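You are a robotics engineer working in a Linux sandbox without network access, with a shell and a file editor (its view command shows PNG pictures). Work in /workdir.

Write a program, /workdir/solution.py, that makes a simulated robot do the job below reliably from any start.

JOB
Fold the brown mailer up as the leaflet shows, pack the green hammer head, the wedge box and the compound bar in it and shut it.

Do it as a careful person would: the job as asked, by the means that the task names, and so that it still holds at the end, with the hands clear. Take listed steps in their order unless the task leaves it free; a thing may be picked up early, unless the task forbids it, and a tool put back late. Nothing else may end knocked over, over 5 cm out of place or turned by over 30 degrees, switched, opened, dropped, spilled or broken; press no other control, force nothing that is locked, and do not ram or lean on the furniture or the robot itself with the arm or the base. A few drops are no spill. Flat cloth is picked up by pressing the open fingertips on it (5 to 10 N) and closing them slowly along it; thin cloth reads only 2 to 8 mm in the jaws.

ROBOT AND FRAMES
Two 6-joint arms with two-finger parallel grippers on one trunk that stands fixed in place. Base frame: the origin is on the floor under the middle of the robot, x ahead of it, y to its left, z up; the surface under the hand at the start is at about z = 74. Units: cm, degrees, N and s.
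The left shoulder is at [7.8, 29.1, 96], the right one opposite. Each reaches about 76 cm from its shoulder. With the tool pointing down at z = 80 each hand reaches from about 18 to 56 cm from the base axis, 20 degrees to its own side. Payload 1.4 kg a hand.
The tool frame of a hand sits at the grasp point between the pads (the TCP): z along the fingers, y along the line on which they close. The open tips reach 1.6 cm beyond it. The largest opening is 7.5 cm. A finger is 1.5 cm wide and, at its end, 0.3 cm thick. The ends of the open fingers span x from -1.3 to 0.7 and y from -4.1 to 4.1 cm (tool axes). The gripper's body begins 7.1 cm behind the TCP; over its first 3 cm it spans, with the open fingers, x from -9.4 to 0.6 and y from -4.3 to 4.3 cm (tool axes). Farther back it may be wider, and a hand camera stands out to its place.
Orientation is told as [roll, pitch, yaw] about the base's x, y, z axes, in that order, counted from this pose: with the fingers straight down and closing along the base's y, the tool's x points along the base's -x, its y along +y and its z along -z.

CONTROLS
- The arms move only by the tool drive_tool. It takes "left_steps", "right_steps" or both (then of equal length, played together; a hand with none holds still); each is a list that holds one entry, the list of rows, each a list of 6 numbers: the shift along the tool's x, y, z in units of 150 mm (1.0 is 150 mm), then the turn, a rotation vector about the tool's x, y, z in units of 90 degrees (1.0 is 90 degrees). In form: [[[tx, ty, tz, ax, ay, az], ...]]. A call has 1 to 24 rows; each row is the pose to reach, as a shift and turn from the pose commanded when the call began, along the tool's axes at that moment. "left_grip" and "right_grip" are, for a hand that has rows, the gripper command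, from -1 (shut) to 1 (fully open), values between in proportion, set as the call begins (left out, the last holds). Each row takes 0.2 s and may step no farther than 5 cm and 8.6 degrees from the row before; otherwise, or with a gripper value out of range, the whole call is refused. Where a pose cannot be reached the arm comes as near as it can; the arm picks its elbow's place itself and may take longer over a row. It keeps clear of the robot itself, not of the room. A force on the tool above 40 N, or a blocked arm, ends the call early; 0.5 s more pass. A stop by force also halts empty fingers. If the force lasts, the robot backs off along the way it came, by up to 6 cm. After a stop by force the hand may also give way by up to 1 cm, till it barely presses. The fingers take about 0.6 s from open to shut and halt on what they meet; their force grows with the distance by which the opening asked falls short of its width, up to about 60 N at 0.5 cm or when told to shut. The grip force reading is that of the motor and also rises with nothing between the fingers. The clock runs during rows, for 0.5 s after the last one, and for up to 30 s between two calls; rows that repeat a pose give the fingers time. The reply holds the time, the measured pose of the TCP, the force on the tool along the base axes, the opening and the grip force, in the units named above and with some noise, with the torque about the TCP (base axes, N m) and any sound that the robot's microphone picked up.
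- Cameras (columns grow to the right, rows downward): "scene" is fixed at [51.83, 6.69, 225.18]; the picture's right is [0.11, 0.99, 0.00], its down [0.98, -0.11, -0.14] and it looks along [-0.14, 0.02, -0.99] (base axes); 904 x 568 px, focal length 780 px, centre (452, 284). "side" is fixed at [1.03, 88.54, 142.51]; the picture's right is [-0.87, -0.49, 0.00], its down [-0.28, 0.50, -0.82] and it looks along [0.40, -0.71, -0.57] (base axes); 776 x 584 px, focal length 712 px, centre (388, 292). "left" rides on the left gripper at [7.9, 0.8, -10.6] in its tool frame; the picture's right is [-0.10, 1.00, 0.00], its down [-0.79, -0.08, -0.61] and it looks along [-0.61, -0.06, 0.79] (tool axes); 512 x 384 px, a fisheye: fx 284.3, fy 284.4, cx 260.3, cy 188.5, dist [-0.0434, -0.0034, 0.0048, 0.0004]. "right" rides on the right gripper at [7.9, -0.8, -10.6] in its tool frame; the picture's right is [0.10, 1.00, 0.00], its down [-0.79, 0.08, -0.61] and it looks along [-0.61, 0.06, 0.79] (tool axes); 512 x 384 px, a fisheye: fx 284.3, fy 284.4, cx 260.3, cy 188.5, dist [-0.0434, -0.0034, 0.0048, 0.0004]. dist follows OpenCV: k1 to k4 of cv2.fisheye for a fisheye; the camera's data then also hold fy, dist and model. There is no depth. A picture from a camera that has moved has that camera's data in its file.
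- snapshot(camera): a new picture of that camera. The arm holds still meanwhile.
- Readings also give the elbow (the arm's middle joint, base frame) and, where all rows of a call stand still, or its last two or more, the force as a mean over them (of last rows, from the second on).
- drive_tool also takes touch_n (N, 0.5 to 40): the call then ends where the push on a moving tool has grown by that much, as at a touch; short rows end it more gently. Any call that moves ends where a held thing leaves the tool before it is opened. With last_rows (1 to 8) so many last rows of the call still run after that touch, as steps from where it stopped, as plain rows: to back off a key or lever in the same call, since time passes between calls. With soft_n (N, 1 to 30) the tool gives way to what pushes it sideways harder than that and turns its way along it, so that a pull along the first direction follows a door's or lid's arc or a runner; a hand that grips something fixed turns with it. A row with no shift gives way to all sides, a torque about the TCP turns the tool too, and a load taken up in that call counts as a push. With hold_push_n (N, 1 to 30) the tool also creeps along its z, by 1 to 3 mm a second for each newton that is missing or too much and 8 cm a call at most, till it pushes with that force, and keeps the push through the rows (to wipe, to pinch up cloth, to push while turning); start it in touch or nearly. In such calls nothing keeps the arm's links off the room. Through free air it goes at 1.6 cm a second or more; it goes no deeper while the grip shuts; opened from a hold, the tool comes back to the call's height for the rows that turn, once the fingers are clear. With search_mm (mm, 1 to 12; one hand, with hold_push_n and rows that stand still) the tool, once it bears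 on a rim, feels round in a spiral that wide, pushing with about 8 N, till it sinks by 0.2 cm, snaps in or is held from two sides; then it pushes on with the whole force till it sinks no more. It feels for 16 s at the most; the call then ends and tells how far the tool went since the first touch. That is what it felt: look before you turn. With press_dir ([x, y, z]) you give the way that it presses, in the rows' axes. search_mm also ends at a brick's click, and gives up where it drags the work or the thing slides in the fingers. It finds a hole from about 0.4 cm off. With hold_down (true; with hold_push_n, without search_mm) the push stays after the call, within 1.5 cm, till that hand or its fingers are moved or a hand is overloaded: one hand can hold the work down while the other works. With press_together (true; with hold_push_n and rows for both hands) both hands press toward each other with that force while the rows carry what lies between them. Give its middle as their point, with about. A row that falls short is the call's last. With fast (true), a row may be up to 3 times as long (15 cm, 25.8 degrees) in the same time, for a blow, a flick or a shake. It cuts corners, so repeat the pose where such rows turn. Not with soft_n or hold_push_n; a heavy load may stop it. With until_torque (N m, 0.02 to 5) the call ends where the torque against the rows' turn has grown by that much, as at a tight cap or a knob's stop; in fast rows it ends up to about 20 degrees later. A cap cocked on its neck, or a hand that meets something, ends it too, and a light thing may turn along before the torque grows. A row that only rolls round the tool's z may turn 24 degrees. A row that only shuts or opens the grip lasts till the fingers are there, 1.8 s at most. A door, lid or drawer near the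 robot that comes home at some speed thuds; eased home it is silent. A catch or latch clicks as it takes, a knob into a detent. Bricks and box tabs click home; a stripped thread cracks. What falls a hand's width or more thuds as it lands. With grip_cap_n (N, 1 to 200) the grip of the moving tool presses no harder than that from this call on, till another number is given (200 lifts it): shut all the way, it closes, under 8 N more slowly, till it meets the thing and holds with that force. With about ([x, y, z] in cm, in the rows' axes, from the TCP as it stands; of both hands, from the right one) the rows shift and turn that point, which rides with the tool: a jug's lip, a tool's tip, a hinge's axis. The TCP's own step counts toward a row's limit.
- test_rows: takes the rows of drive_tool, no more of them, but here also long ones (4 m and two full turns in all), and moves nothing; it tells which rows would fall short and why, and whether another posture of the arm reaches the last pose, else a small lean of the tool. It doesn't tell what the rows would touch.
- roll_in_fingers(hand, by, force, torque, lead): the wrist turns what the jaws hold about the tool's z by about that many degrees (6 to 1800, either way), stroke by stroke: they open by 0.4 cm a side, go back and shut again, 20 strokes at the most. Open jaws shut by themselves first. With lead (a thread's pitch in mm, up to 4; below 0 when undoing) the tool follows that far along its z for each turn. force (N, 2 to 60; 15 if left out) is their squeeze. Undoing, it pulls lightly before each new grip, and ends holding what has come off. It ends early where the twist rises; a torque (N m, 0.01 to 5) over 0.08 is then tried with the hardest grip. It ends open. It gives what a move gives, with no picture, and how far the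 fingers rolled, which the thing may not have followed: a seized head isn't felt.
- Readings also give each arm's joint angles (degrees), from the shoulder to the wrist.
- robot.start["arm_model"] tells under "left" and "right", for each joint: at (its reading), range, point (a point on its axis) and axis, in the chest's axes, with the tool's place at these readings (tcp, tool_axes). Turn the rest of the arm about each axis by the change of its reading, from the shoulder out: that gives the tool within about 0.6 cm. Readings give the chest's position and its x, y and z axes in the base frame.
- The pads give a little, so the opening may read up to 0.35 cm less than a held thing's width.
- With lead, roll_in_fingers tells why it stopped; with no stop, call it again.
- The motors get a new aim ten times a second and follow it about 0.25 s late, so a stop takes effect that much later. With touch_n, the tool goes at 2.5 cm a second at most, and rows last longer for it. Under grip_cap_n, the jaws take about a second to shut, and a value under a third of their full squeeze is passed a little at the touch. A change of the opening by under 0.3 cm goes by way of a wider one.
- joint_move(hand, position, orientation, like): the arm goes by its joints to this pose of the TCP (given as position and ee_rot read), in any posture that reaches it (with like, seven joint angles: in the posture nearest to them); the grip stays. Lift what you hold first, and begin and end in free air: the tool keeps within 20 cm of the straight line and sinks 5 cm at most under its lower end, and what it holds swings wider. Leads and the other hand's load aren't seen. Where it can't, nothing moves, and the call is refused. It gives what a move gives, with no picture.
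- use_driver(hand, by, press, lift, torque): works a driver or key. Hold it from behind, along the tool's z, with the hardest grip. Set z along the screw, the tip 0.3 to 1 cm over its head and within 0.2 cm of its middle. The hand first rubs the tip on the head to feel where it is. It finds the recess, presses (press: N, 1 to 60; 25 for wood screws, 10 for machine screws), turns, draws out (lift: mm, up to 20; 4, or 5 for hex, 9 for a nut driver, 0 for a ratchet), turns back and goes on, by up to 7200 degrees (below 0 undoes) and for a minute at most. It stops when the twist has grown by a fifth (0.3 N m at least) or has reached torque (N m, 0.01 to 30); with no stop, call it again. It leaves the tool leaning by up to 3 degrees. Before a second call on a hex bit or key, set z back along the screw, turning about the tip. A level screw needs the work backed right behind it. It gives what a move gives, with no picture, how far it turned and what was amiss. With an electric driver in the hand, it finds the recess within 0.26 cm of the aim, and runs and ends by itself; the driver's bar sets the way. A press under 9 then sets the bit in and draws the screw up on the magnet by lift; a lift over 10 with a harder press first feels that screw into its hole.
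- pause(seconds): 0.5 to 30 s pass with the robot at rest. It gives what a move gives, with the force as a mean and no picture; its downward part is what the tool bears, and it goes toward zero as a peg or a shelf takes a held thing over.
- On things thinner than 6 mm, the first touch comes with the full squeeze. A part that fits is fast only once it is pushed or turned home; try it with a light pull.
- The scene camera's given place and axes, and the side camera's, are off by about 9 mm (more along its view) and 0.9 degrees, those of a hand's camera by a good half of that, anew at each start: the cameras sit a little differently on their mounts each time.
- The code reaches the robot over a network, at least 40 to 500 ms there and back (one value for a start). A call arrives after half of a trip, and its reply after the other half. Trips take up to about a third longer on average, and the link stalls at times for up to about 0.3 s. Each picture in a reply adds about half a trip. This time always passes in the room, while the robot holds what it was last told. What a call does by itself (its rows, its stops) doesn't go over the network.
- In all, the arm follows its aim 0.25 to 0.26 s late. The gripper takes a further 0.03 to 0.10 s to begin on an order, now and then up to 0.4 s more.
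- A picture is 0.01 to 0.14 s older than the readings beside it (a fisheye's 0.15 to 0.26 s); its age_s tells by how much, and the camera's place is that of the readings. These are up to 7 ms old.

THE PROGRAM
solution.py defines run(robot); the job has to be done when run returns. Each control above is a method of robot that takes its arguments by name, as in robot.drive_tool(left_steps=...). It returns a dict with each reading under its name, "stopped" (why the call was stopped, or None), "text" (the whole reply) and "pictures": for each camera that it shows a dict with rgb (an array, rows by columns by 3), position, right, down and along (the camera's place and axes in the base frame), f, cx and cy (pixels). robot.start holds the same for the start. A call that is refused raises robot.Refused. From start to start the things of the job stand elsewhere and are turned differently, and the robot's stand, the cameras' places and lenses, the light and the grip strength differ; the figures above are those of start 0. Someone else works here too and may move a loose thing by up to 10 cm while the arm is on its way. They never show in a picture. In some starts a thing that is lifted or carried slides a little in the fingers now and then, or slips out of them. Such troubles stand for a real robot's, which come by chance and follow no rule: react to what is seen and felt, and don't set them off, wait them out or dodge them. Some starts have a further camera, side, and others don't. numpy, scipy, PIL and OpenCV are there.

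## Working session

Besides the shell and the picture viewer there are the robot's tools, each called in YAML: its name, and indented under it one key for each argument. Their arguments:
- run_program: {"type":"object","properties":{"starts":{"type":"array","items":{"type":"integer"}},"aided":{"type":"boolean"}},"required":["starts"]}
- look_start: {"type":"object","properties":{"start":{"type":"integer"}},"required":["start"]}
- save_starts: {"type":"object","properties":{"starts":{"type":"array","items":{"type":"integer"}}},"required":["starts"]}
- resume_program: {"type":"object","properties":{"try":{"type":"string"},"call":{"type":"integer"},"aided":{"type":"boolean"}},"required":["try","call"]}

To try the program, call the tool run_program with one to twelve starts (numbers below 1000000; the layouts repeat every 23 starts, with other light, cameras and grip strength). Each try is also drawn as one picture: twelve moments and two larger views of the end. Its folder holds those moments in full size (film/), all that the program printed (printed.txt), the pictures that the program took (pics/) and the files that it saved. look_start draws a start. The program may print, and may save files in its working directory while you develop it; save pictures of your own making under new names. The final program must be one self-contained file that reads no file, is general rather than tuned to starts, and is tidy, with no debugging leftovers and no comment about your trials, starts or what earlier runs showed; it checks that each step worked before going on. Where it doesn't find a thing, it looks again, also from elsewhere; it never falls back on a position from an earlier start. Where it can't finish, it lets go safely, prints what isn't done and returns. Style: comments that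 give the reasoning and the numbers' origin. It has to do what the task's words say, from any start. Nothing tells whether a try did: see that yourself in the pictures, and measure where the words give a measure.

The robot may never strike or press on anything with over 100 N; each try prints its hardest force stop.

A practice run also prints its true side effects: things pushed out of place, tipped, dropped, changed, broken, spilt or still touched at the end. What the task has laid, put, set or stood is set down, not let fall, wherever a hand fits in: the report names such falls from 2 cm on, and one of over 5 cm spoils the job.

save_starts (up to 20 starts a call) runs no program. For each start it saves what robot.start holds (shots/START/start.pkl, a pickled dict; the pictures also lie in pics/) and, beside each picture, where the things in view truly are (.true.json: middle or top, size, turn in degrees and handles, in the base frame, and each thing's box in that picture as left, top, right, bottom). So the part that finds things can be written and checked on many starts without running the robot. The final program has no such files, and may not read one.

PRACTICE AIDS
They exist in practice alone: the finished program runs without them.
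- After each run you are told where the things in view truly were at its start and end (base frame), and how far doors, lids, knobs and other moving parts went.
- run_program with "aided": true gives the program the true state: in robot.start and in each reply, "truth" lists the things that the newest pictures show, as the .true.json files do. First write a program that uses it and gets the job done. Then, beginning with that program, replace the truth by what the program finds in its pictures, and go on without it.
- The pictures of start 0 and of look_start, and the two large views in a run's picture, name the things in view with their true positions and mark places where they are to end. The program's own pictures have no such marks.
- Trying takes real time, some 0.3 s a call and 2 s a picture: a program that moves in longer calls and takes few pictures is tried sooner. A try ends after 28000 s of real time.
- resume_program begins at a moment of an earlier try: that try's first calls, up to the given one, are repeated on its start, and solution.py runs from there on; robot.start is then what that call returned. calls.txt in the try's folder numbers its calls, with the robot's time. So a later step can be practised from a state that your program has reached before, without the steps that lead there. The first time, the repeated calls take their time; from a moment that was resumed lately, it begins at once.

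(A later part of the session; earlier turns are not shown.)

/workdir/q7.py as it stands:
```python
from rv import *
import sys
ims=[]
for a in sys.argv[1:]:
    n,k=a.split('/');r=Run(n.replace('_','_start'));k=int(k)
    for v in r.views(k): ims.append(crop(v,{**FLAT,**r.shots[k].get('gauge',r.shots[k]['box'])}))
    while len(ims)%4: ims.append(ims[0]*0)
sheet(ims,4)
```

run_program:
  starts: [0,1,4,10,11,19]
  aided: true

```text
start 0: the program ran to its end; ended at 669 s after 628 calls; force stops 0; side effects: none; picture: runs/053_start0/film.png
truly, at the start (base frame, cm): brown mailer middle [31.3, 12.7, 74.1], turned -129.0 degrees; green hammer head middle [29.9, 43.0, 75.1], turned 113.0 degrees; brown mailer inside top [31.7, 12.5, 74.3], turned -129.0 degrees; wedge box middle [34.5, -12.6, 74.9], turned -58.0 degrees; compound bar middle [36.4, -35.3, 74.9], turned -57.0 degrees; brown mailer right back ear middle [30.6, -3.1, 74.1], turned to 0.0 degrees (shut 90.0, open 0.0); brown mailer right wall top middle [20.4, -0.8, 74.1], turned to 0.0 degrees (shut 90.0, open 0.0); brown mailer right outer wall middle [22.7, 2.0, 74.1], turned to 0.0 degrees (shut 90.0, open 0.0); brown mailer right inner wall middle [18.1, -3.6, 74.1], turned to 0.0 degrees (shut 90.0, open 0.0); brown mailer right lid wing middle [38.7, -8.3, 74.1], turned to 0.0 degrees (shut 90.0, open 0.0); brown mailer front wall middle [24.0, 18.7, 74.1], turned to 0.0 degrees (shut 90.0, open 0.0); brown mailer back wall middle [38.8, 6.7, 74.1], turned to -0.0 degrees (shut 90.0, open 0.0); brown mailer right front ear middle [16.0, 8.7, 74.1], turned to -0.0 degrees (shut 90.0, open 0.0); brown mailer lid middle [46.0, 0.9, 74.1], turned to -0.0 degrees (shut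 90.0, open 0.0); brown mailer left front ear middle [32.1, 28.5, 74.1], turned to -0.0 degrees (shut 90.0, open 0.0); brown mailer left outer wall middle [39.9, 23.4, 74.1], turned to 0.0 degrees (shut 90.0, open 0.0)
truly, at the end (base frame, cm): brown mailer right wall top middle [38.1, -10.4, 80.9], turned to 80.6 degrees (shut 90.0, open 0.0); brown mailer left wall top middle [39.1, 9.7, 80.9], turned to 80.4 degrees (shut 90.0, open 0.0); brown mailer right front ear middle [34.4, -10.2, 77.7], turned to 89.6 degrees (shut 90.0, open 0.0); brown mailer left front ear middle [35.4, 9.8, 77.7], turned to 89.6 degrees (shut 90.0, open 0.0); brown mailer right outer wall middle [38.1, -10.7, 77.5], turned to 89.7 degrees (shut 90.0, open 0.0); brown mailer right inner wall middle [38.2, -10.0, 77.7], turned to 98.7 degrees (shut 90.0, open 0.0); brown mailer left outer wall middle [39.1, 10.0, 77.5], turned to 89.7 degrees (shut 90.0, open 0.0); brown mailer left inner wall middle [39.1, 9.3, 77.7], turned to 98.9 degrees (shut 90.0, open 0.0); brown mailer lid middle [38.7, -0.4, 80.6], turned to 91.1 degrees (shut 90.0, open 0.0); brown mailer front wall middle [32.1, 0.0, 77.5], turned to 83.7 degrees (shut 90.0, open 0.0); leaflet middle [62.8, 48.8, 87.3], turned -74.0 degrees; brown mailer tuck flap middle [32.7, -0.1, 77.4], turned to 88.4 degrees (shut 90.0, open 0.0); brown mailer back wall middle [44.7, -0.7, 77.5], turned to 91.1 degrees (shut 90.0, open 0.0)
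truly, parts that move: brown mailer right back ear turns from 90 (shut) to 0 (open) degrees: 0 at the start, -8.1 to 140.3 on the way, 89.6 at the end; brown mailer right wall top turns from 90 (shut) to 0 (open) degrees: 0 at the start, 0 to 95.3 on the way, 80.6 at the end; brown mailer right outer wall turns from 90 (shut) to 0 (open) degrees: 0 at the start, 0 to 90.5 on the way, 89.7 at the end; brown mailer right inner wall turns from 90 (shut) to 0 (open) degrees: 0 at the start, 0 to 111.5 on the way, 98.7 at the end; brown mailer right lid wing turns from 90 (shut) to 0 (open) degrees: 0 at the start, 0 to 170.2 on the way, 89.2 at the end; brown mailer front wall turns from 90 (shut) to 0 (open) degrees: 0 at the start, 0 to 129.3 on the way, 83.7 at the end; brown mailer back wall turns from 90 (shut) to 0 (open) degrees: -0 at the start, -0.1 to 140.5 on the way, 91.1 at the end; brown mailer right front ear turns from 90 (shut) to 0 (open) degrees: -0 at the start, -0 to 147.2 on the way, 89.6 at the end
  SEE 80 0.26 | t668 38.6 -0.4 -93 ba=91 li=91 fl=88

start 1: the program ran to its end; ended at 731 s after 617 calls; force stops 1, the hardest at 40 N; side effects: none; picture: runs/053_start1/film.png
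truly, at the start (base frame, cm): brown mailer middle [46.7, -17.4, 74.1], turned -21.0 degrees; green hammer head middle [33.3, 12.6, 75.1], turned -33.0 degrees; brown mailer inside top [46.9, -17.0, 74.3], turned -21.0 degrees; wedge box middle [31.7, -34.7, 74.9], turned 81.0 degrees; compound bar middle [39.8, -48.7, 74.9], turned -13.0 degrees; brown mailer left inner wall middle [27.1, -10.0, 74.1], turned to 0.0 degrees (shut 90.0, open 0.0); brown mailer left wall top middle [30.4, -11.2, 74.1], turned to 0.0 degrees (shut 90.0, open 0.0); brown mailer left back ear middle [38.1, -4.1, 74.1], turned to 0.0 degrees (shut 90.0, open 0.0); brown mailer left outer wall middle [33.9, -12.5, 74.1], turned to 0.0 degrees (shut 90.0, open 0.0); brown mailer left lid wing middle [42.4, 4.5, 74.1], turned to 0.0 degrees (shut 90.0, open 0.0); brown mailer left front ear middle [31.5, -21.6, 74.1], turned to -0.0 degrees (shut 90.0, open 0.0); brown mailer back wall middle [50.1, -8.4, 74.1], turned to -0.0 degrees (shut 90.0, open 0.0); brown mailer front wall middle [43.4, -26.2, 74.1], turned to 0.0 degrees (shut 90.0, open 0.0); brown mailer lid middle [53.4, 0.3, 74.1], turned to -0.0 degrees (shut 90.0, open 0.0); brown mailer tuck flap middle [56.5, 8.7, 74.1], turned to -0.0 degrees (shut 90.0, open 0.0); brown mailer right front ear middle [55.4, -30.6, 74.1], turned to -0.0 degrees (shut 90.0, open 0.0)
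truly, at the end (base frame, cm): brown mailer middle [39.1, -0.2, 74.1], turned -90.0 degrees; green hammer head middle [38.2, 4.6, 75.4], turned 89.0 degrees; brown mailer inside top [39.5, -0.2, 74.3], turned -90.0 degrees; wedge box middle [38.9, 0.0, 75.2], turned -179.0 degrees; compound bar middle [39.3, -5.0, 75.2], turned 0.0 degrees; brown mailer left lid wing middle [43.8, 10.6, 87.0], turned to 51.9 degrees (shut 90.0, open 0.0); brown mailer right lid wing middle [46.0, -11.8, 86.9], turned to 0.1 degrees (shut 90.0, open 0.0); brown mailer left wall top middle [39.0, 9.8, 80.9], turned to 80.3 degrees (shut 90.0, open 0.0); brown mailer right wall top middle [39.2, -10.2, 80.9], turned to 80.7 degrees (shut 90.0, open 0.0); brown mailer left front ear middle [35.4, 9.8, 77.6], turned to 89.5 degrees (shut 90.0, open 0.0); brown mailer right front ear middle [35.5, -10.2, 77.6], turned to 89.5 degrees (shut 90.0, open 0.0); brown mailer left outer wall middle [39.0, 10.2, 77.5], turned to 89.6 degrees (shut 90.0, open 0.0); brown mailer right outer wall middle [39.2, -10.5, 77.5], turned to 89.6 degrees (shut 90.0, open 0.0); brown mailer left inner wall middle [39.0, 9.5, 77.7], turned to 99.0 degrees (shut 90.0, open 0.0); brown mailer right inner wall middle [39.2, -9.8, 77.7], turned to 98.6 degrees (shut 90.0, open 0.0); brown mailer left back ear middle [42.6, 9.9, 77.5], turned to 89.5 degrees (shut 90.0, open 0.0)
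truly, parts that move: brown mailer left inner wall turns from 90 (shut) to 0 (open) degrees: 0 at the start, 0 to 110 on the way, 99 at the end; brown mailer left wall top turns from 90 (shut) to 0 (open) degrees: 0 at the start, -0.1 to 92.6 on the way, 80.3 at the end; brown mailer left back ear turns from 90 (shut) to 0 (open) degrees: 0 at the start, -10 to 142.8 on the way, 89.5 at the end; brown mailer left outer wall turns from 90 (shut) to 0 (open) degrees: 0 at the start, -0.1 to 90.4 on the way, 89.6 at the end; brown mailer left lid wing turns from 90 (shut) to 0 (open) degrees: 0 at the start, 0 to 104.3 on the way, 51.9 at the end; brown mailer left front ear turns from 90 (shut) to 0 (open) degrees: -0 at the start, -0 to 149.9 on the way, 89.5 at the end; brown mailer back wall turns from 90 (shut) to 0 (open) degrees: -0 at the start, -0.1 to 141.6 on the way, 86.9 at the end; brown mailer front wall turns from 90 (shut) to 0 (open) degrees: 0 at the start, 0 to 129.9 on the way, 86 at the end
FAIL Trouble('fold the left wing') [('job', 1544), ('fold', 1562), ('bend', 1534), ('achieve', 1531), ('require', 215)]

start 4: the program ran to its end; ended at 742 s after 632 calls; force stops 0; side effects: none; picture: runs/053_start4/film.png
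truly, at the start (base frame, cm): brown mailer middle [25.6, -7.2, 74.1], turned -104.0 degrees; green hammer head middle [42.4, 20.8, 75.1], turned -36.0 degrees; brown mailer inside top [26.0, -7.3, 74.3], turned -104.0 degrees; wedge box middle [30.0, -42.2, 74.9], turned 130.0 degrees; compound bar middle [48.1, -35.9, 74.9], turned -30.0 degrees; brown mailer left outer wall middle [29.0, 6.0, 74.1], turned to 0.0 degrees (shut 90.0, open 0.0); brown mailer left wall top middle [29.9, 9.6, 74.1], turned to 0.0 degrees (shut 90.0, open 0.0); brown mailer left front ear middle [19.7, 7.4, 74.1], turned to -0.0 degrees (shut 90.0, open 0.0); brown mailer left back ear middle [37.8, 2.8, 74.1], turned to 0.0 degrees (shut 90.0, open 0.0); brown mailer left inner wall middle [30.8, 13.1, 74.1], turned to 0.0 degrees (shut 90.0, open 0.0); brown mailer front wall middle [16.4, -4.9, 74.1], turned to 0.0 degrees (shut 90.0, open 0.0); brown mailer back wall middle [34.8, -9.6, 74.1], turned to -0.0 degrees (shut 90.0, open 0.0); brown mailer right lid wing middle [41.1, -23.2, 74.1], turned to 0.0 degrees (shut 90.0, open 0.0); brown mailer left lid wing middle [46.8, -0.5, 74.1], turned to 0.0 degrees (shut 90.0, open 0.0); brown mailer right back ear middle [31.6, -21.9, 74.1], turned to 0.0 degrees (shut 90.0, open 0.0); brown mailer right inner wall middle [20.4, -27.6, 74.1], turned to 0.0 degrees (shut 90.0, open 0.0)
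truly, at the end (base frame, cm): brown mailer middle [39.0, -0.4, 74.1], turned -92.0 degrees; green hammer head middle [39.0, 4.6, 75.4], turned -92.0 degrees; wedge box middle [39.1, 0.0, 75.2], turned 178.0 degrees; compound bar middle [39.2, -4.9, 75.2], turned -2.0 degrees; brown mailer right wall top middle [38.7, -10.5, 80.9], turned to 79.9 degrees (shut 90.0, open 0.0); brown mailer left wall top middle [39.4, 9.6, 80.9], turned to 80.5 degrees (shut 90.0, open 0.0); brown mailer right lid wing middle [38.2, -9.7, 81.2], turned to 88.8 degrees (shut 90.0, open 0.0); brown mailer left lid wing middle [38.8, 8.7, 81.2], turned to 91.7 degrees (shut 90.0, open 0.0); brown mailer left front ear middle [35.8, 9.7, 77.5], turned to 89.5 degrees (shut 90.0, open 0.0); brown mailer right front ear middle [35.1, -10.3, 77.5], turned to 89.5 degrees (shut 90.0, open 0.0); brown mailer right outer wall middle [38.6, -10.8, 77.5], turned to 89.7 degrees (shut 90.0, open 0.0); brown mailer left outer wall middle [39.4, 9.9, 77.5], turned to 89.7 degrees (shut 90.0, open 0.0); brown mailer tuck flap middle [33.5, -0.2, 83.1], turned to 101.8 degrees (shut 90.0, open 0.0); brown mailer lid middle [39.6, -0.5, 83.4], turned to 63.3 degrees (shut 90.0, open 0.0); brown mailer front wall middle [32.7, -0.2, 77.5], turned to 86.5 degrees (shut 90.0, open 0.0); brown mailer back wall middle [45.1, -0.7, 77.5], turned to 91.1 degrees (shut 90.0, open 0.0)
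truly, parts that move: brown mailer left outer wall turns from 90 (shut) to 0 (open) degrees: 0 at the start, -0.1 to 90.4 on the way, 89.7 at the end; brown mailer left wall top turns from 90 (shut) to 0 (open) degrees: 0 at the start, -0.1 to 92.7 on the way, 80.5 at the end; brown mailer left front ear turns from 90 (shut) to 0 (open) degrees: -0 at the start, -0 to 148.3 on the way, 89.5 at the end; brown mailer left back ear turns from 90 (shut) to 0 (open) degrees: 0 at the start, -10.6 to 143.7 on the way, 89.6 at the end; brown mailer left inner wall turns from 90 (shut) to 0 (open) degrees: 0 at the start, 0 to 110 on the way, 98.8 at the end; brown mailer front wall turns from 90 (shut) to 0 (open) degrees: 0 at the start, 0 to 130.1 on the way, 86.5 at the end; brown mailer back wall turns from 90 (shut) to 0 (open) degrees: -0 at the start, -0.1 to 142 on the way, 91.1 at the end; brown mailer right lid wing turns from 90 (shut) to 0 (open) degrees: 0 at the start, 0 to 163.9 on the way, 88.8 at the end
  SEE 90 0.33 !Lg 98.6 | t741 39 -0.4 -92

start 10: the program ran to its end; ended at 636 s after 541 calls; force stops 0; side effects: post box front is still touched; picture: runs/053_start10/film.png
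truly, at the start (base frame, cm): brown mailer middle [45.4, -4.0, 74.1], turned -86.0 degrees; green hammer head middle [52.4, 30.5, 75.1], turned -176.0 degrees; brown mailer inside top [45.8, -4.0, 74.3], turned -86.0 degrees; wedge box middle [43.5, -36.4, 74.9], turned -125.0 degrees; compound bar middle [70.1, -34.7, 74.9], turned -15.0 degrees; brown mailer right front ear middle [37.0, -17.4, 74.1], turned to -0.0 degrees (shut 90.0, open 0.0); brown mailer right inner wall middle [47.0, -25.0, 74.1], turned to 0.0 degrees (shut 90.0, open 0.0); brown mailer right wall top middle [46.7, -21.4, 74.1], turned to 0.0 degrees (shut 90.0, open 0.0); brown mailer right outer wall middle [46.5, -17.7, 74.1], turned to 0.0 degrees (shut 90.0, open 0.0); brown mailer front wall middle [36.0, -4.7, 74.1], turned to 0.0 degrees (shut 90.0, open 0.0); brown mailer right back ear middle [55.7, -16.0, 74.1], turned to 0.0 degrees (shut 90.0, open 0.0); brown mailer back wall middle [54.9, -3.3, 74.1], turned to -0.0 degrees (shut 90.0, open 0.0); brown mailer right lid wing middle [65.2, -14.3, 74.1], turned to 0.0 degrees (shut 90.0, open 0.0); brown mailer left inner wall middle [43.9, 16.9, 74.1], turned to 0.0 degrees (shut 90.0, open 0.0); brown mailer left front ear middle [35.1, 8.0, 74.1], turned to -0.0 degrees (shut 90.0, open 0.0); brown mailer left wall top middle [44.1, 13.3, 74.1], turned to 0.0 degrees (shut 90.0, open 0.0)
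truly, at the end (base frame, cm): brown mailer middle [38.7, 0.0, 74.1], turned -90.0 degrees; green hammer head middle [38.0, 4.9, 75.4], turned 15.0 degrees; brown mailer inside top [39.1, 0.0, 74.3], turned -90.0 degrees; wedge box middle [38.7, 0.3, 75.2], turned 179.0 degrees; compound bar middle [38.7, -4.6, 75.2], turned 0.0 degrees; brown mailer right front ear middle [35.0, -9.9, 77.6], turned to 89.5 degrees (shut 90.0, open 0.0); brown mailer front wall middle [32.3, 0.1, 77.5], turned to 86.0 degrees (shut 90.0, open 0.0); brown mailer right inner wall middle [38.6, -9.6, 77.7], turned to 98.8 degrees (shut 90.0, open 0.0); brown mailer right outer wall middle [38.6, -10.3, 77.5], turned to 89.6 degrees (shut 90.0, open 0.0); brown mailer right wall top middle [38.6, -10.0, 80.9], turned to 80.5 degrees (shut 90.0, open 0.0); brown mailer right back ear middle [42.2, -10.0, 77.5], turned to 89.5 degrees (shut 90.0, open 0.0); brown mailer back wall middle [45.0, 0.0, 77.5], turned to 86.8 degrees (shut 90.0, open 0.0); brown mailer left front ear middle [35.1, 10.1, 77.6], turned to 89.5 degrees (shut 90.0, open 0.0); brown mailer right lid wing middle [45.5, -11.7, 86.9], turned to 0.2 degrees (shut 90.0, open 0.0); brown mailer left inner wall middle [38.8, 9.7, 77.7], turned to 99.3 degrees (shut 90.0, open 0.0); brown mailer lid middle [45.6, 0.0, 86.8], turned to -0.7 degrees (shut 90.0, open 0.0)
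truly, parts that move: brown mailer right front ear turns from 90 (shut) to 0 (open) degrees: -0 at the start, -0 to 150.8 on the way, 89.5 at the end; brown mailer right inner wall turns from 90 (shut) to 0 (open) degrees: 0 at the start, 0 to 110.1 on the way, 98.8 at the end; brown mailer right wall top turns from 90 (shut) to 0 (open) degrees: 0 at the start, -0.1 to 94.5 on the way, 80.5 at the end; brown mailer right outer wall turns from 90 (shut) to 0 (open) degrees: 0 at the start, 0 to 90.4 on the way, 89.6 at the end; brown mailer front wall turns from 90 (shut) to 0 (open) degrees: 0 at the start, 0 to 130.1 on the way, 86 at the end; brown mailer right back ear turns from 90 (shut) to 0 (open) degrees: 0 at the start, -11 to 140.5 on the way, 89.5 at the end; brown mailer back wall turns from 90 (shut) to 0 (open) degrees: -0 at the start, -0.1 to 142.2 on the way, 86.8 at the end; brown mailer right lid wing turns from 90 (shut) to 0 (open) degrees: 0 at the start, 0 to 0.2 on the way, 0.2 at the end
FAIL Trouble("the left arm's joints do not go to [-11.  51.  36. 103.  51. -12.]") [('job', 1544), ('fold', 1562), ('bend', 1534), ('achieve', 1530), ('see', 1617), ('see', 786), ('jump', 296), ('read', 240), ('require', 215)]

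start 11: the program ran to its end; ended at 129 s after 103 calls; force stops 0; side effects: none; picture: runs/053_start11/film.png
truly, at the start (base frame, cm): brown mailer middle [40.1, -2.9, 74.1], turned -60.0 degrees; green hammer head middle [54.1, 44.7, 75.1], turned -176.0 degrees; brown mailer inside top [40.4, -2.7, 74.3], turned -60.0 degrees; wedge box middle [33.2, -22.1, 74.9], turned -35.0 degrees; compound bar middle [62.1, -19.1, 74.9], turned 109.0 degrees; brown mailer left outer wall middle [33.2, 8.9, 74.1], turned to 0.0 degrees (shut 90.0, open 0.0); brown mailer left wall top middle [31.4, 12.1, 74.1], turned to 0.0 degrees (shut 90.0, open 0.0); brown mailer right front ear middle [38.4, -18.6, 74.1], turned to -0.0 degrees (shut 90.0, open 0.0); brown mailer left inner wall middle [29.5, 15.3, 74.1], turned to 0.0 degrees (shut 90.0, open 0.0); brown mailer left front ear middle [25.6, 3.4, 74.1], turned to -0.0 degrees (shut 90.0, open 0.0); brown mailer left back ear middle [41.8, 12.8, 74.1], turned to 0.0 degrees (shut 90.0, open 0.0); brown mailer front wall middle [31.9, -7.7, 74.1], turned to 0.0 degrees (shut 90.0, open 0.0); brown mailer right outer wall middle [47.0, -14.8, 74.1], turned to 0.0 degrees (shut 90.0, open 0.0); brown mailer right wall top middle [48.8, -17.9, 74.1], turned to 0.0 degrees (shut 90.0, open 0.0); brown mailer right inner wall middle [50.6, -21.1, 74.1], turned to 0.0 degrees (shut 90.0, open 0.0); brown mailer back wall middle [48.3, 1.9, 74.1], turned to -0.0 degrees (shut 90.0, open 0.0)
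truly, at the end (base frame, cm): brown mailer middle [40.1, -2.9, 74.1], turned -60.0 degrees; green hammer head middle [54.1, 44.7, 75.1], turned -176.0 degrees; brown mailer inside top [40.4, -2.7, 74.3], turned -60.0 degrees; wedge box middle [37.7, -45.4, 74.9], turned -27.0 degrees; compound bar middle [69.8, -18.3, 74.9], turned 93.0 degrees; brown mailer right front ear middle [38.4, -18.6, 74.1], turned to -0.0 degrees (shut 90.0, open 0.0); brown mailer left inner wall middle [29.5, 15.3, 74.1], turned to 0.0 degrees (shut 90.0, open 0.0); brown mailer left wall top middle [31.4, 12.1, 74.1], turned to 0.0 degrees (shut 90.0, open 0.0); brown mailer left back ear middle [41.8, 12.8, 74.1], turned to 0.0 degrees (shut 90.0, open 0.0); brown mailer right inner wall middle [50.6, -21.1, 74.1], turned to 0.0 degrees (shut 90.0, open 0.0); brown mailer right wall top middle [48.8, -17.9, 74.1], turned to 0.0 degrees (shut 90.0, open 0.0); brown mailer right outer wall middle [47.0, -14.8, 74.1], turned to 0.0 degrees (shut 90.0, open 0.0); brown mailer left outer wall middle [33.2, 8.9, 74.1], turned to 0.0 degrees (shut 90.0, open 0.0); brown mailer left lid wing middle [50.6, 16.7, 74.1], turned to 0.0 degrees (shut 90.0, open 0.0); brown mailer front wall middle [31.9, -7.7, 74.1], turned to 0.0 degrees (shut 90.0, open 0.0); brown mailer left front ear middle [25.6, 3.4, 74.1], turned to -0.0 degrees (shut 90.0, open 0.0)
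truly, parts that move: brown mailer left outer wall turns from 90 (shut) to 0 (open) degrees: 0 at the start, 0 to 0 on the way, 0 at the end; brown mailer left wall top turns from 90 (shut) to 0 (open) degrees: 0 at the start, 0 to 0 on the way, 0 at the end; brown mailer right front ear turns from 90 (shut) to 0 (open) degrees: -0 at the start, -0 to -0 on the way, -0 at the end; brown mailer left inner wall turns from 90 (shut) to 0 (open) degrees: 0 at the start, 0 to 0 on the way, 0 at the end; brown mailer left front ear turns from 90 (shut) to 0 (open) degrees: -0 at the start, -0 to -0 on the way, -0 at the end; brown mailer left back ear turns from 90 (shut) to 0 (open) degrees: 0 at the start, 0 to 0 on the way, 0 at the end; brown mailer front wall turns from 90 (shut) to 0 (open) degrees: 0 at the start, 0 to 0 on the way, 0 at the end; brown mailer right outer wall turns from 90 (shut) to 0 (open) degrees: 0 at the start, 0 to 0 on the way, 0 at the end
FAIL Trouble('clear the compound bar away') [('job', 1540), ('achieve', 1531), ('require', 215)]

start 19: the program ran to its end; ended at 802 s after 617 calls; force stops 0; side effects: none; picture: runs/053_start19/film.png
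truly, at the start (base frame, cm): brown mailer middle [42.3, 14.7, 74.1], turned -99.0 degrees; green hammer head middle [51.3, 56.0, 75.1], turned -101.0 degrees; brown mailer inside top [42.6, 14.6, 74.3], turned -99.0 degrees; wedge box middle [46.0, -28.4, 74.9], turned -73.0 degrees; compound bar middle [35.8, -15.5, 74.9], turned -172.0 degrees; brown mailer front wall middle [32.9, 16.1, 74.1], turned to 0.0 degrees (shut 90.0, open 0.0); brown mailer right front ear middle [31.1, 3.5, 74.1], turned to -0.0 degrees (shut 90.0, open 0.0); brown mailer left front ear middle [34.9, 28.7, 74.1], turned to -0.0 degrees (shut 90.0, open 0.0); brown mailer right inner wall middle [39.1, -6.1, 74.1], turned to 0.0 degrees (shut 90.0, open 0.0); brown mailer right wall top middle [39.7, -2.5, 74.1], turned to 0.0 degrees (shut 90.0, open 0.0); brown mailer left outer wall middle [44.3, 28.2, 74.1], turned to 0.0 degrees (shut 90.0, open 0.0); brown mailer right outer wall middle [40.2, 1.1, 74.1], turned to 0.0 degrees (shut 90.0, open 0.0); brown mailer left wall top middle [44.9, 31.9, 74.1], turned to 0.0 degrees (shut 90.0, open 0.0); brown mailer left inner wall middle [45.4, 35.5, 74.1], turned to 0.0 degrees (shut 90.0, open 0.0); brown mailer back wall middle [51.7, 13.3, 74.1], turned to -0.0 degrees (shut 90.0, open 0.0); brown mailer left back ear middle [53.4, 25.9, 74.1], turned to 0.0 degrees (shut 90.0, open 0.0)
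truly, at the end (base frame, cm): brown mailer middle [38.2, -0.9, 74.1], turned -91.0 degrees; green hammer head middle [37.3, 4.0, 75.4], turned -91.0 degrees; brown mailer inside top [38.6, -0.9, 74.3], turned -91.0 degrees; wedge box middle [38.4, -0.6, 75.2], turned -3.0 degrees; compound bar middle [38.4, -5.6, 75.2], turned 179.0 degrees; brown mailer right lid wing middle [38.4, -10.2, 84.0], turned to 87.6 degrees (shut 90.0, open 0.0); brown mailer left lid wing middle [38.7, 8.3, 84.0], turned to 89.0 degrees (shut 90.0, open 0.0); brown mailer right wall top middle [38.1, -11.0, 80.9], turned to 82.0 degrees (shut 90.0, open 0.0); brown mailer left wall top middle [38.4, 9.1, 80.9], turned to 80.9 degrees (shut 90.0, open 0.0); brown mailer right front ear middle [34.5, -10.9, 77.5], turned to 89.5 degrees (shut 90.0, open 0.0); brown mailer right outer wall middle [38.1, -11.3, 77.5], turned to 89.6 degrees (shut 90.0, open 0.0); brown mailer left front ear middle [34.8, 9.1, 77.5], turned to 89.5 degrees (shut 90.0, open 0.0); brown mailer left outer wall middle [38.4, 9.4, 77.5], turned to 89.6 degrees (shut 90.0, open 0.0); brown mailer right inner wall middle [38.1, -10.6, 77.6], turned to 97.3 degrees (shut 90.0, open 0.0); brown mailer left inner wall middle [38.4, 8.7, 77.7], turned to 98.4 degrees (shut 90.0, open 0.0); brown mailer tuck flap middle [33.9, -0.9, 89.2], turned to 70.0 degrees (shut 90.0, open 0.0)
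truly, parts that move: brown mailer front wall turns from 90 (shut) to 0 (open) degrees: 0 at the start, 0 to 129.7 on the way, 86.2 at the end; brown mailer right front ear turns from 90 (shut) to 0 (open) degrees: -0 at the start, -0 to 150.7 on the way, 89.5 at the end; brown mailer left front ear turns from 90 (shut) to 0 (open) degrees: -0 at the start, -0 to 152.6 on the way, 89.5 at the end; brown mailer right inner wall turns from 90 (shut) to 0 (open) degrees: 0 at the start, 0 to 101.6 on the way, 97.3 at the end; brown mailer right wall top turns from 90 (shut) to 0 (open) degrees: 0 at the start, -0.1 to 98.4 on the way, 82 at the end; brown mailer left outer wall turns from 90 (shut) to 0 (open) degrees: 0 at the start, -0.1 to 90.4 on the way, 89.6 at the end; brown mailer right outer wall turns from 90 (shut) to 0 (open) degrees: 0 at the start, 0 to 90.5 on the way, 89.6 at the end; brown mailer left wall top turns from 90 (shut) to 0 (open) degrees: 0 at the start, -0.1 to 93.2 on the way, 80.9 at the end
  SEE 77 0.26 | t801 38.2 -0.9 -91 fl=70
```

```bash
cd /workdir; for s in 0 4 19; do echo == $s; sed -n '/pack green/,$p' runs/053_start$s/notes.txt | grep -v 'got \|  over\|close ' | cut -c1-150; done
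```

```text
== 0
#446 pack green hammer head
  inside green hammer head 0.76 39.76 3.98 6.0 | t480 
  SEE 64 0.19 | t484 40.9 -0.8 -88
#465 pack wedge box
  inside wedge box 0.86 40.48 -1.02 3.0 | t504 
  SEE 67 0.22 | t507 40.9 -0.8 -88
#484 pack compound bar
  inside compound bar 0.85 40.47 -6.28 0.0 | t527 
  SEE 70 0.24 | t530 40.9 -0.8 -88
#503 fold_wing left
  SEE 71 0.25 | t539 39.2 0.1 -91 fr=85
  propped [-0.1 -0.5  0.4] 0.0 | t544 
  swung [-0.1 -0.1 -0. ] 0.21 | t555 
  let [ 0.  -0.1 -0.1] 4.95 | t559 
  SEE 72 0.29 | t560 39.1 0.1 -91 ba=86
  w100 [ 0.4  0.2 -0.1] 6.76 | t565 
  w125 [ 0.5  0.2 -0.2] 3.98 | t568 
  w165 [-0.   0.1 -0.1] 1.28 | t569 
  winged [-0.  -0.   0.1] 6.41 | t571 
  SEE 73 0.28 | t572 39.1 0.1 -91
#540 fold_wing right
  SEE 74 0.25 | t577 39.3 0.3 -91 Lg=87
  SEE 75 0.26 | t584 39.5 0.3 -91
  propped [-0.1 -0.4  0.4] 0.0 | t589 
  swung [ 0.1  0.1 -0.1] 0.19 | t600 
  let [ 0.1 -0.2 -0.2] 5.01 | t604 
  SEE 76 0.28 | t605 39.5 0.3 -91
  w100 [ 0.2  0.3 -0.1] 6.8 | t610 
  w125 [ 0.4  0.1 -0.1] 4.02 | t614 
  w165 [-0.1 -0.  -0.1] 1.08 | t616 
  winged [-0.   0.1  0. ] 6.46 | t617 
  SEE 77 0.28 | t618 39.6 0.3 -91
#582 bend_flap right
  SEE 78 0.28 | t620 39.6 0.3 -91
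  flap [-0.3 -0.4 -0. ] 0.2 | t627 
  SEE 79 0.29 | t636 39.6 0.3 -91 Rg=89
#600 shut
  s1 [-0.1  0.1  0.4] 7.19 | t649 
  s1 [ 0.1  0.1 -0. ] 5.45 | t650 
  s2 [-0.1  0.3  0.5] 5.44 | t653 
  s2 [-0.3 -0.3  0.3] 6.02 | t657 
  s3 [-0.4 -0.4  0.2] 6.03 | t659 
  s4 [-0.2 -0.5 -0. ] 7.47 | t660 
  s5 [-0.9  0.5  0.7] 7.47 | t662 
  SEE 80 0.26 | t668 38.6 -0.4 -93 ba=91 li=91 fl=88
== 4
#419 pack green hammer head
  inside green hammer head 0.75 40.37 4.29 3.0 | t495  Lbe=90
  SEE 62 0.25 | t498 41 -1 -88
#437 pack wedge box
  inside wedge box 0.86 40.61 -0.46 0.0 | t519 
  SEE 65 0.29 | t523 41 -1 -88
#455 pack compound bar
  inside compound bar 0.86 41.35 -5.23 0.0 | t543 
  SEE 68 0.32 | t546 41 -1 -88
#473 fold_wing left
  again 0.4 | t558  fr=85
  SEE 70 0.41 | t558 39.2 -0.4 -91
  propped [-0.2 -0.4  0.5] 0.0 | t564 
  swung [-0.2 -0.1 -0.1] 0.2 | t575 
  let [ 0.2 -0.1 -0. ] 4.99 | t580 
  again 0.45 | t584  ba=86
  SEE 72 0.46 | t584 39.1 -0.3 -91
  w100 [ 0.4  0.2 -0.2] 6.76 | t590 
  w125 [ 0.4  0.3 -0.1] 3.99 | t594 
  w165 [-0.1  0.  -0.1] 1.31 | t595 
  winged [ 0.1 -0.   0. ] 6.54 | t597 
  again 0.43 | t601 
  SEE 74 0.44 | t601 39.1 -0.3 -91
#515 fold_wing left
  again 0.43 | t606 
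  SEE 76 0.44 | t606 39.1 -0.3 -91
  w100 [ 0.6  0.4 -0.3] 6.84 | t612 
  w125 [ 0.7  0.3 -0.3] 4.0 | t614 
  w165 [ 0.3  0.1 -0.2] 1.59 | t616 
  winged [ 0.1 -0.  -0.1] 6.53 | t618 
  again 0.44 | t622 
  SEE 78 0.45 | t622 39.1 -0.3 -91
#536 fold_wing right
  SEE 79 0.34 !Rg -4.9 | t628 39.2 -0.3 -91 Lg=92
  again 0.38 | t639 
  SEE 81 0.36 | t639 39.5 -0.3 -91
  propped [-0.  -0.4  0.4] 0.0 | t645 
  swung [-0.1 -0.2 -0.2] 0.21 | t656 
  let [ 0.3 -0.3 -0. ] 5.0 | t660 
  SEE 82 0.34 | t661 39.5 -0.3 -91
  w100 [ 0.3  0.  -0.2] 6.77 | t666 
  w125 [ 0.5  0.1 -0.2] 3.96 | t670 
  w165 [ 0.2  0.1 -0.2] 1.54 | t672 
  winged [0.1 0.  0. ] 6.49 | t674 
  again 0.35 | t678 
  SEE 84 0.35 | t678 39.5 -0.3 -91
#580 bend_flap right
  again 0.35 | t683 
  SEE 86 0.34 | t683 39.5 -0.3 -91
  flap [-0.3 -0.4 -0. ] 0.2 | t690 
  again 0.35 | t707  fl=38 Rg=89
  SEE 89 0.4 !Lg 98.6 | t707 39.5 -0.4 -91
#605 shut
  s1 [0.  0.2 0.2] 7.21 | t720 
  s1 [0.1 0.7 0.5] 5.42 | t722 
  s2 [-0.1  0.1  0.1] 5.45 | t725 
  s2 [-0.2 -0.7  0.3] 6.02 | t730 
  s3 [-0.1 -0.6 -0. ] 5.97 | t732 
  s4 [ 0.  -0.9 -0.4] 7.5 | t733 
  s5 [ 0.  -1.8 -0.3] 7.5 | t735 
  SEE 90 0.33 !Lg 98.6 | t741 39 -0.4 -92
== 19
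#435 pack green hammer head
  inside green hammer head 0.69 40.74 4.17 0.0 | t573 
  SEE 61 0.16 | t577 40.7 -1.3 -91
#454 pack wedge box
  inside wedge box 0.85 41.48 -0.57 177.0 | t600 
  SEE 64 0.19 | t605 40.7 -1.3 -91
#473 pack compound bar
  inside compound bar 0.86 41.51 -5.35 0.0 | t628 
  SEE 67 0.22 | t632 40.7 -1.3 -91
#492 fold_wing left
  SEE 68 0.27 | t644 38.5 -0.7 -91 fr=85
  propped [-0.  -0.4  0.3] 0.01 | t651 
  swung [-0.1 -0.3 -0.2] 0.22 | t663 
  let [ 0.1 -0.1  0.1] 5.02 | t668 
  SEE 69 0.26 | t669 38.5 -0.6 -91
  w100 [ 0.4  0.2 -0.1] 6.81 | t676 
  w125 [ 0.5  0.3 -0.1] 4.03 | t679 
  w165 [ 0.2  0.1 -0.1] 1.57 | t681 
  winged [ 0.  -0.  -0.1] 6.55 | t683 
  SEE 70 0.26 | t684 38.5 -0.6 -91
#529 fold_wing right
  SEE 71 0.23 | t691 38.6 -0.5 -92 Lg=89
  SEE 72 0.25 | t701 38.8 -0.5 -92
  propped [-0.1 -0.4  0.5] 0.0 | t707 
  swung [ 0.1 -0.1 -0.1] 0.21 | t719 
  let [ 0.1 -0.1 -0. ] 5.03 | t724 
  SEE 73 0.26 | t725 38.8 -0.5 -92 ba=87
  w100 [ 0.5  0.2 -0.2] 6.81 | t732 
  w125 [ 0.5  0.3 -0.2] 3.99 | t736 
  w165 [ 0.1  0.  -0.2] 1.3 | t737 
  winged [ 0.1 -0.1 -0.1] 6.49 | t739 
  SEE 74 0.26 | t740 38.9 -0.5 -92
#571 bend_flap right
  SEE 75 0.26 | t743 38.9 -0.5 -92
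  flap [-0.3 -0.4 -0. ] 0.23 | t752 
  SEE 76 0.24 | t763 38.9 -0.6 -92 Rg=87
#589 shut
  s1 [0.  0.2 0.2] 7.23 | t778 
  s1 [0.  0.6 0.5] 5.43 | t779 
  s2 [-0.1 -0.4  0.4] 5.47 | t784 
  s2 [ 0.  -0.7 -0. ] 6.02 | t788 
  s3 [-0.  -0.8 -0.2] 6.07 | t790 
  s4 [ 0.  -1.1 -0.4] 7.52 | t791 
  s5 [ 0.1 -2.4 -0.5] 7.52 | t794 
  SEE 77 0.26 | t801 38.2 -0.9 -91 fl=70
```

View /workdir/runs/053_start0/film.png

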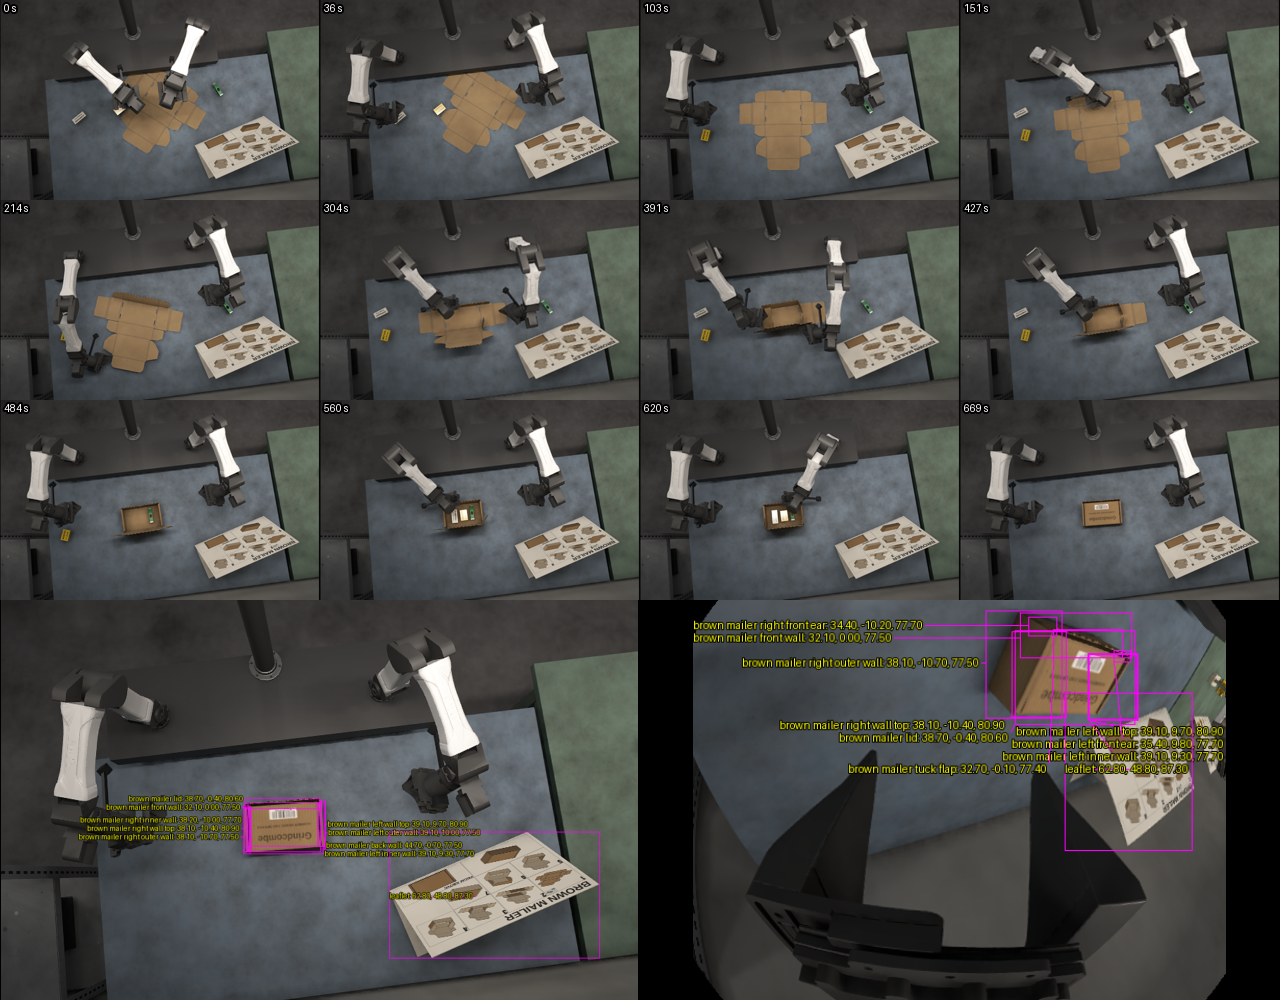

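```bash
cd /workdir; ls runs/053_start4 runs/053_start4/film; grep -il "on the way" -r runs/053_start4 | head; cat lg.py; python3 q7.py 053_4/90 053_19/77 053_0/80
```

```text
runs/053_start4:
calls.txt
film
film.png
log.pkl
notes.txt
pics
printed.txt
shots.pkl
solution.py

runs/053_start4/film:
00_0s.png
01_32s.png
02_62s.png
03_103s.png
04_131s.png
05_181s.png
06_252s.png
07_352s.png
08_460s.png
09_570s.png
10_668s.png
11_742s.png
import sys,pickle,glob,numpy as np
np.set_printoptions(precision=1,suppress=True,linewidth=200)
d=glob.glob('runs/'+sys.argv[1])[0];L=pickle.load(open(d+'/log.pkl','rb'));h=sys.argv[2];t0,t1=float(sys.argv[3]),float(sys.argv[4])
for i,(n,k,r) in enumerate(L):
    if 'clock' in r and t0<=r['clock']<=t1 and h+'_position' in r:
        print(i,n[:5],len(k.get(h+'_steps',[[]])[0]),'t%.1f'%r['clock'],np.array(r[h+'_position']),np.array(r[h+'_ee_rot']),'F',np.array(r[h+'_ft_force']),'w',r[h+'_gripper_width'],r[h+'_grip_force'])
```

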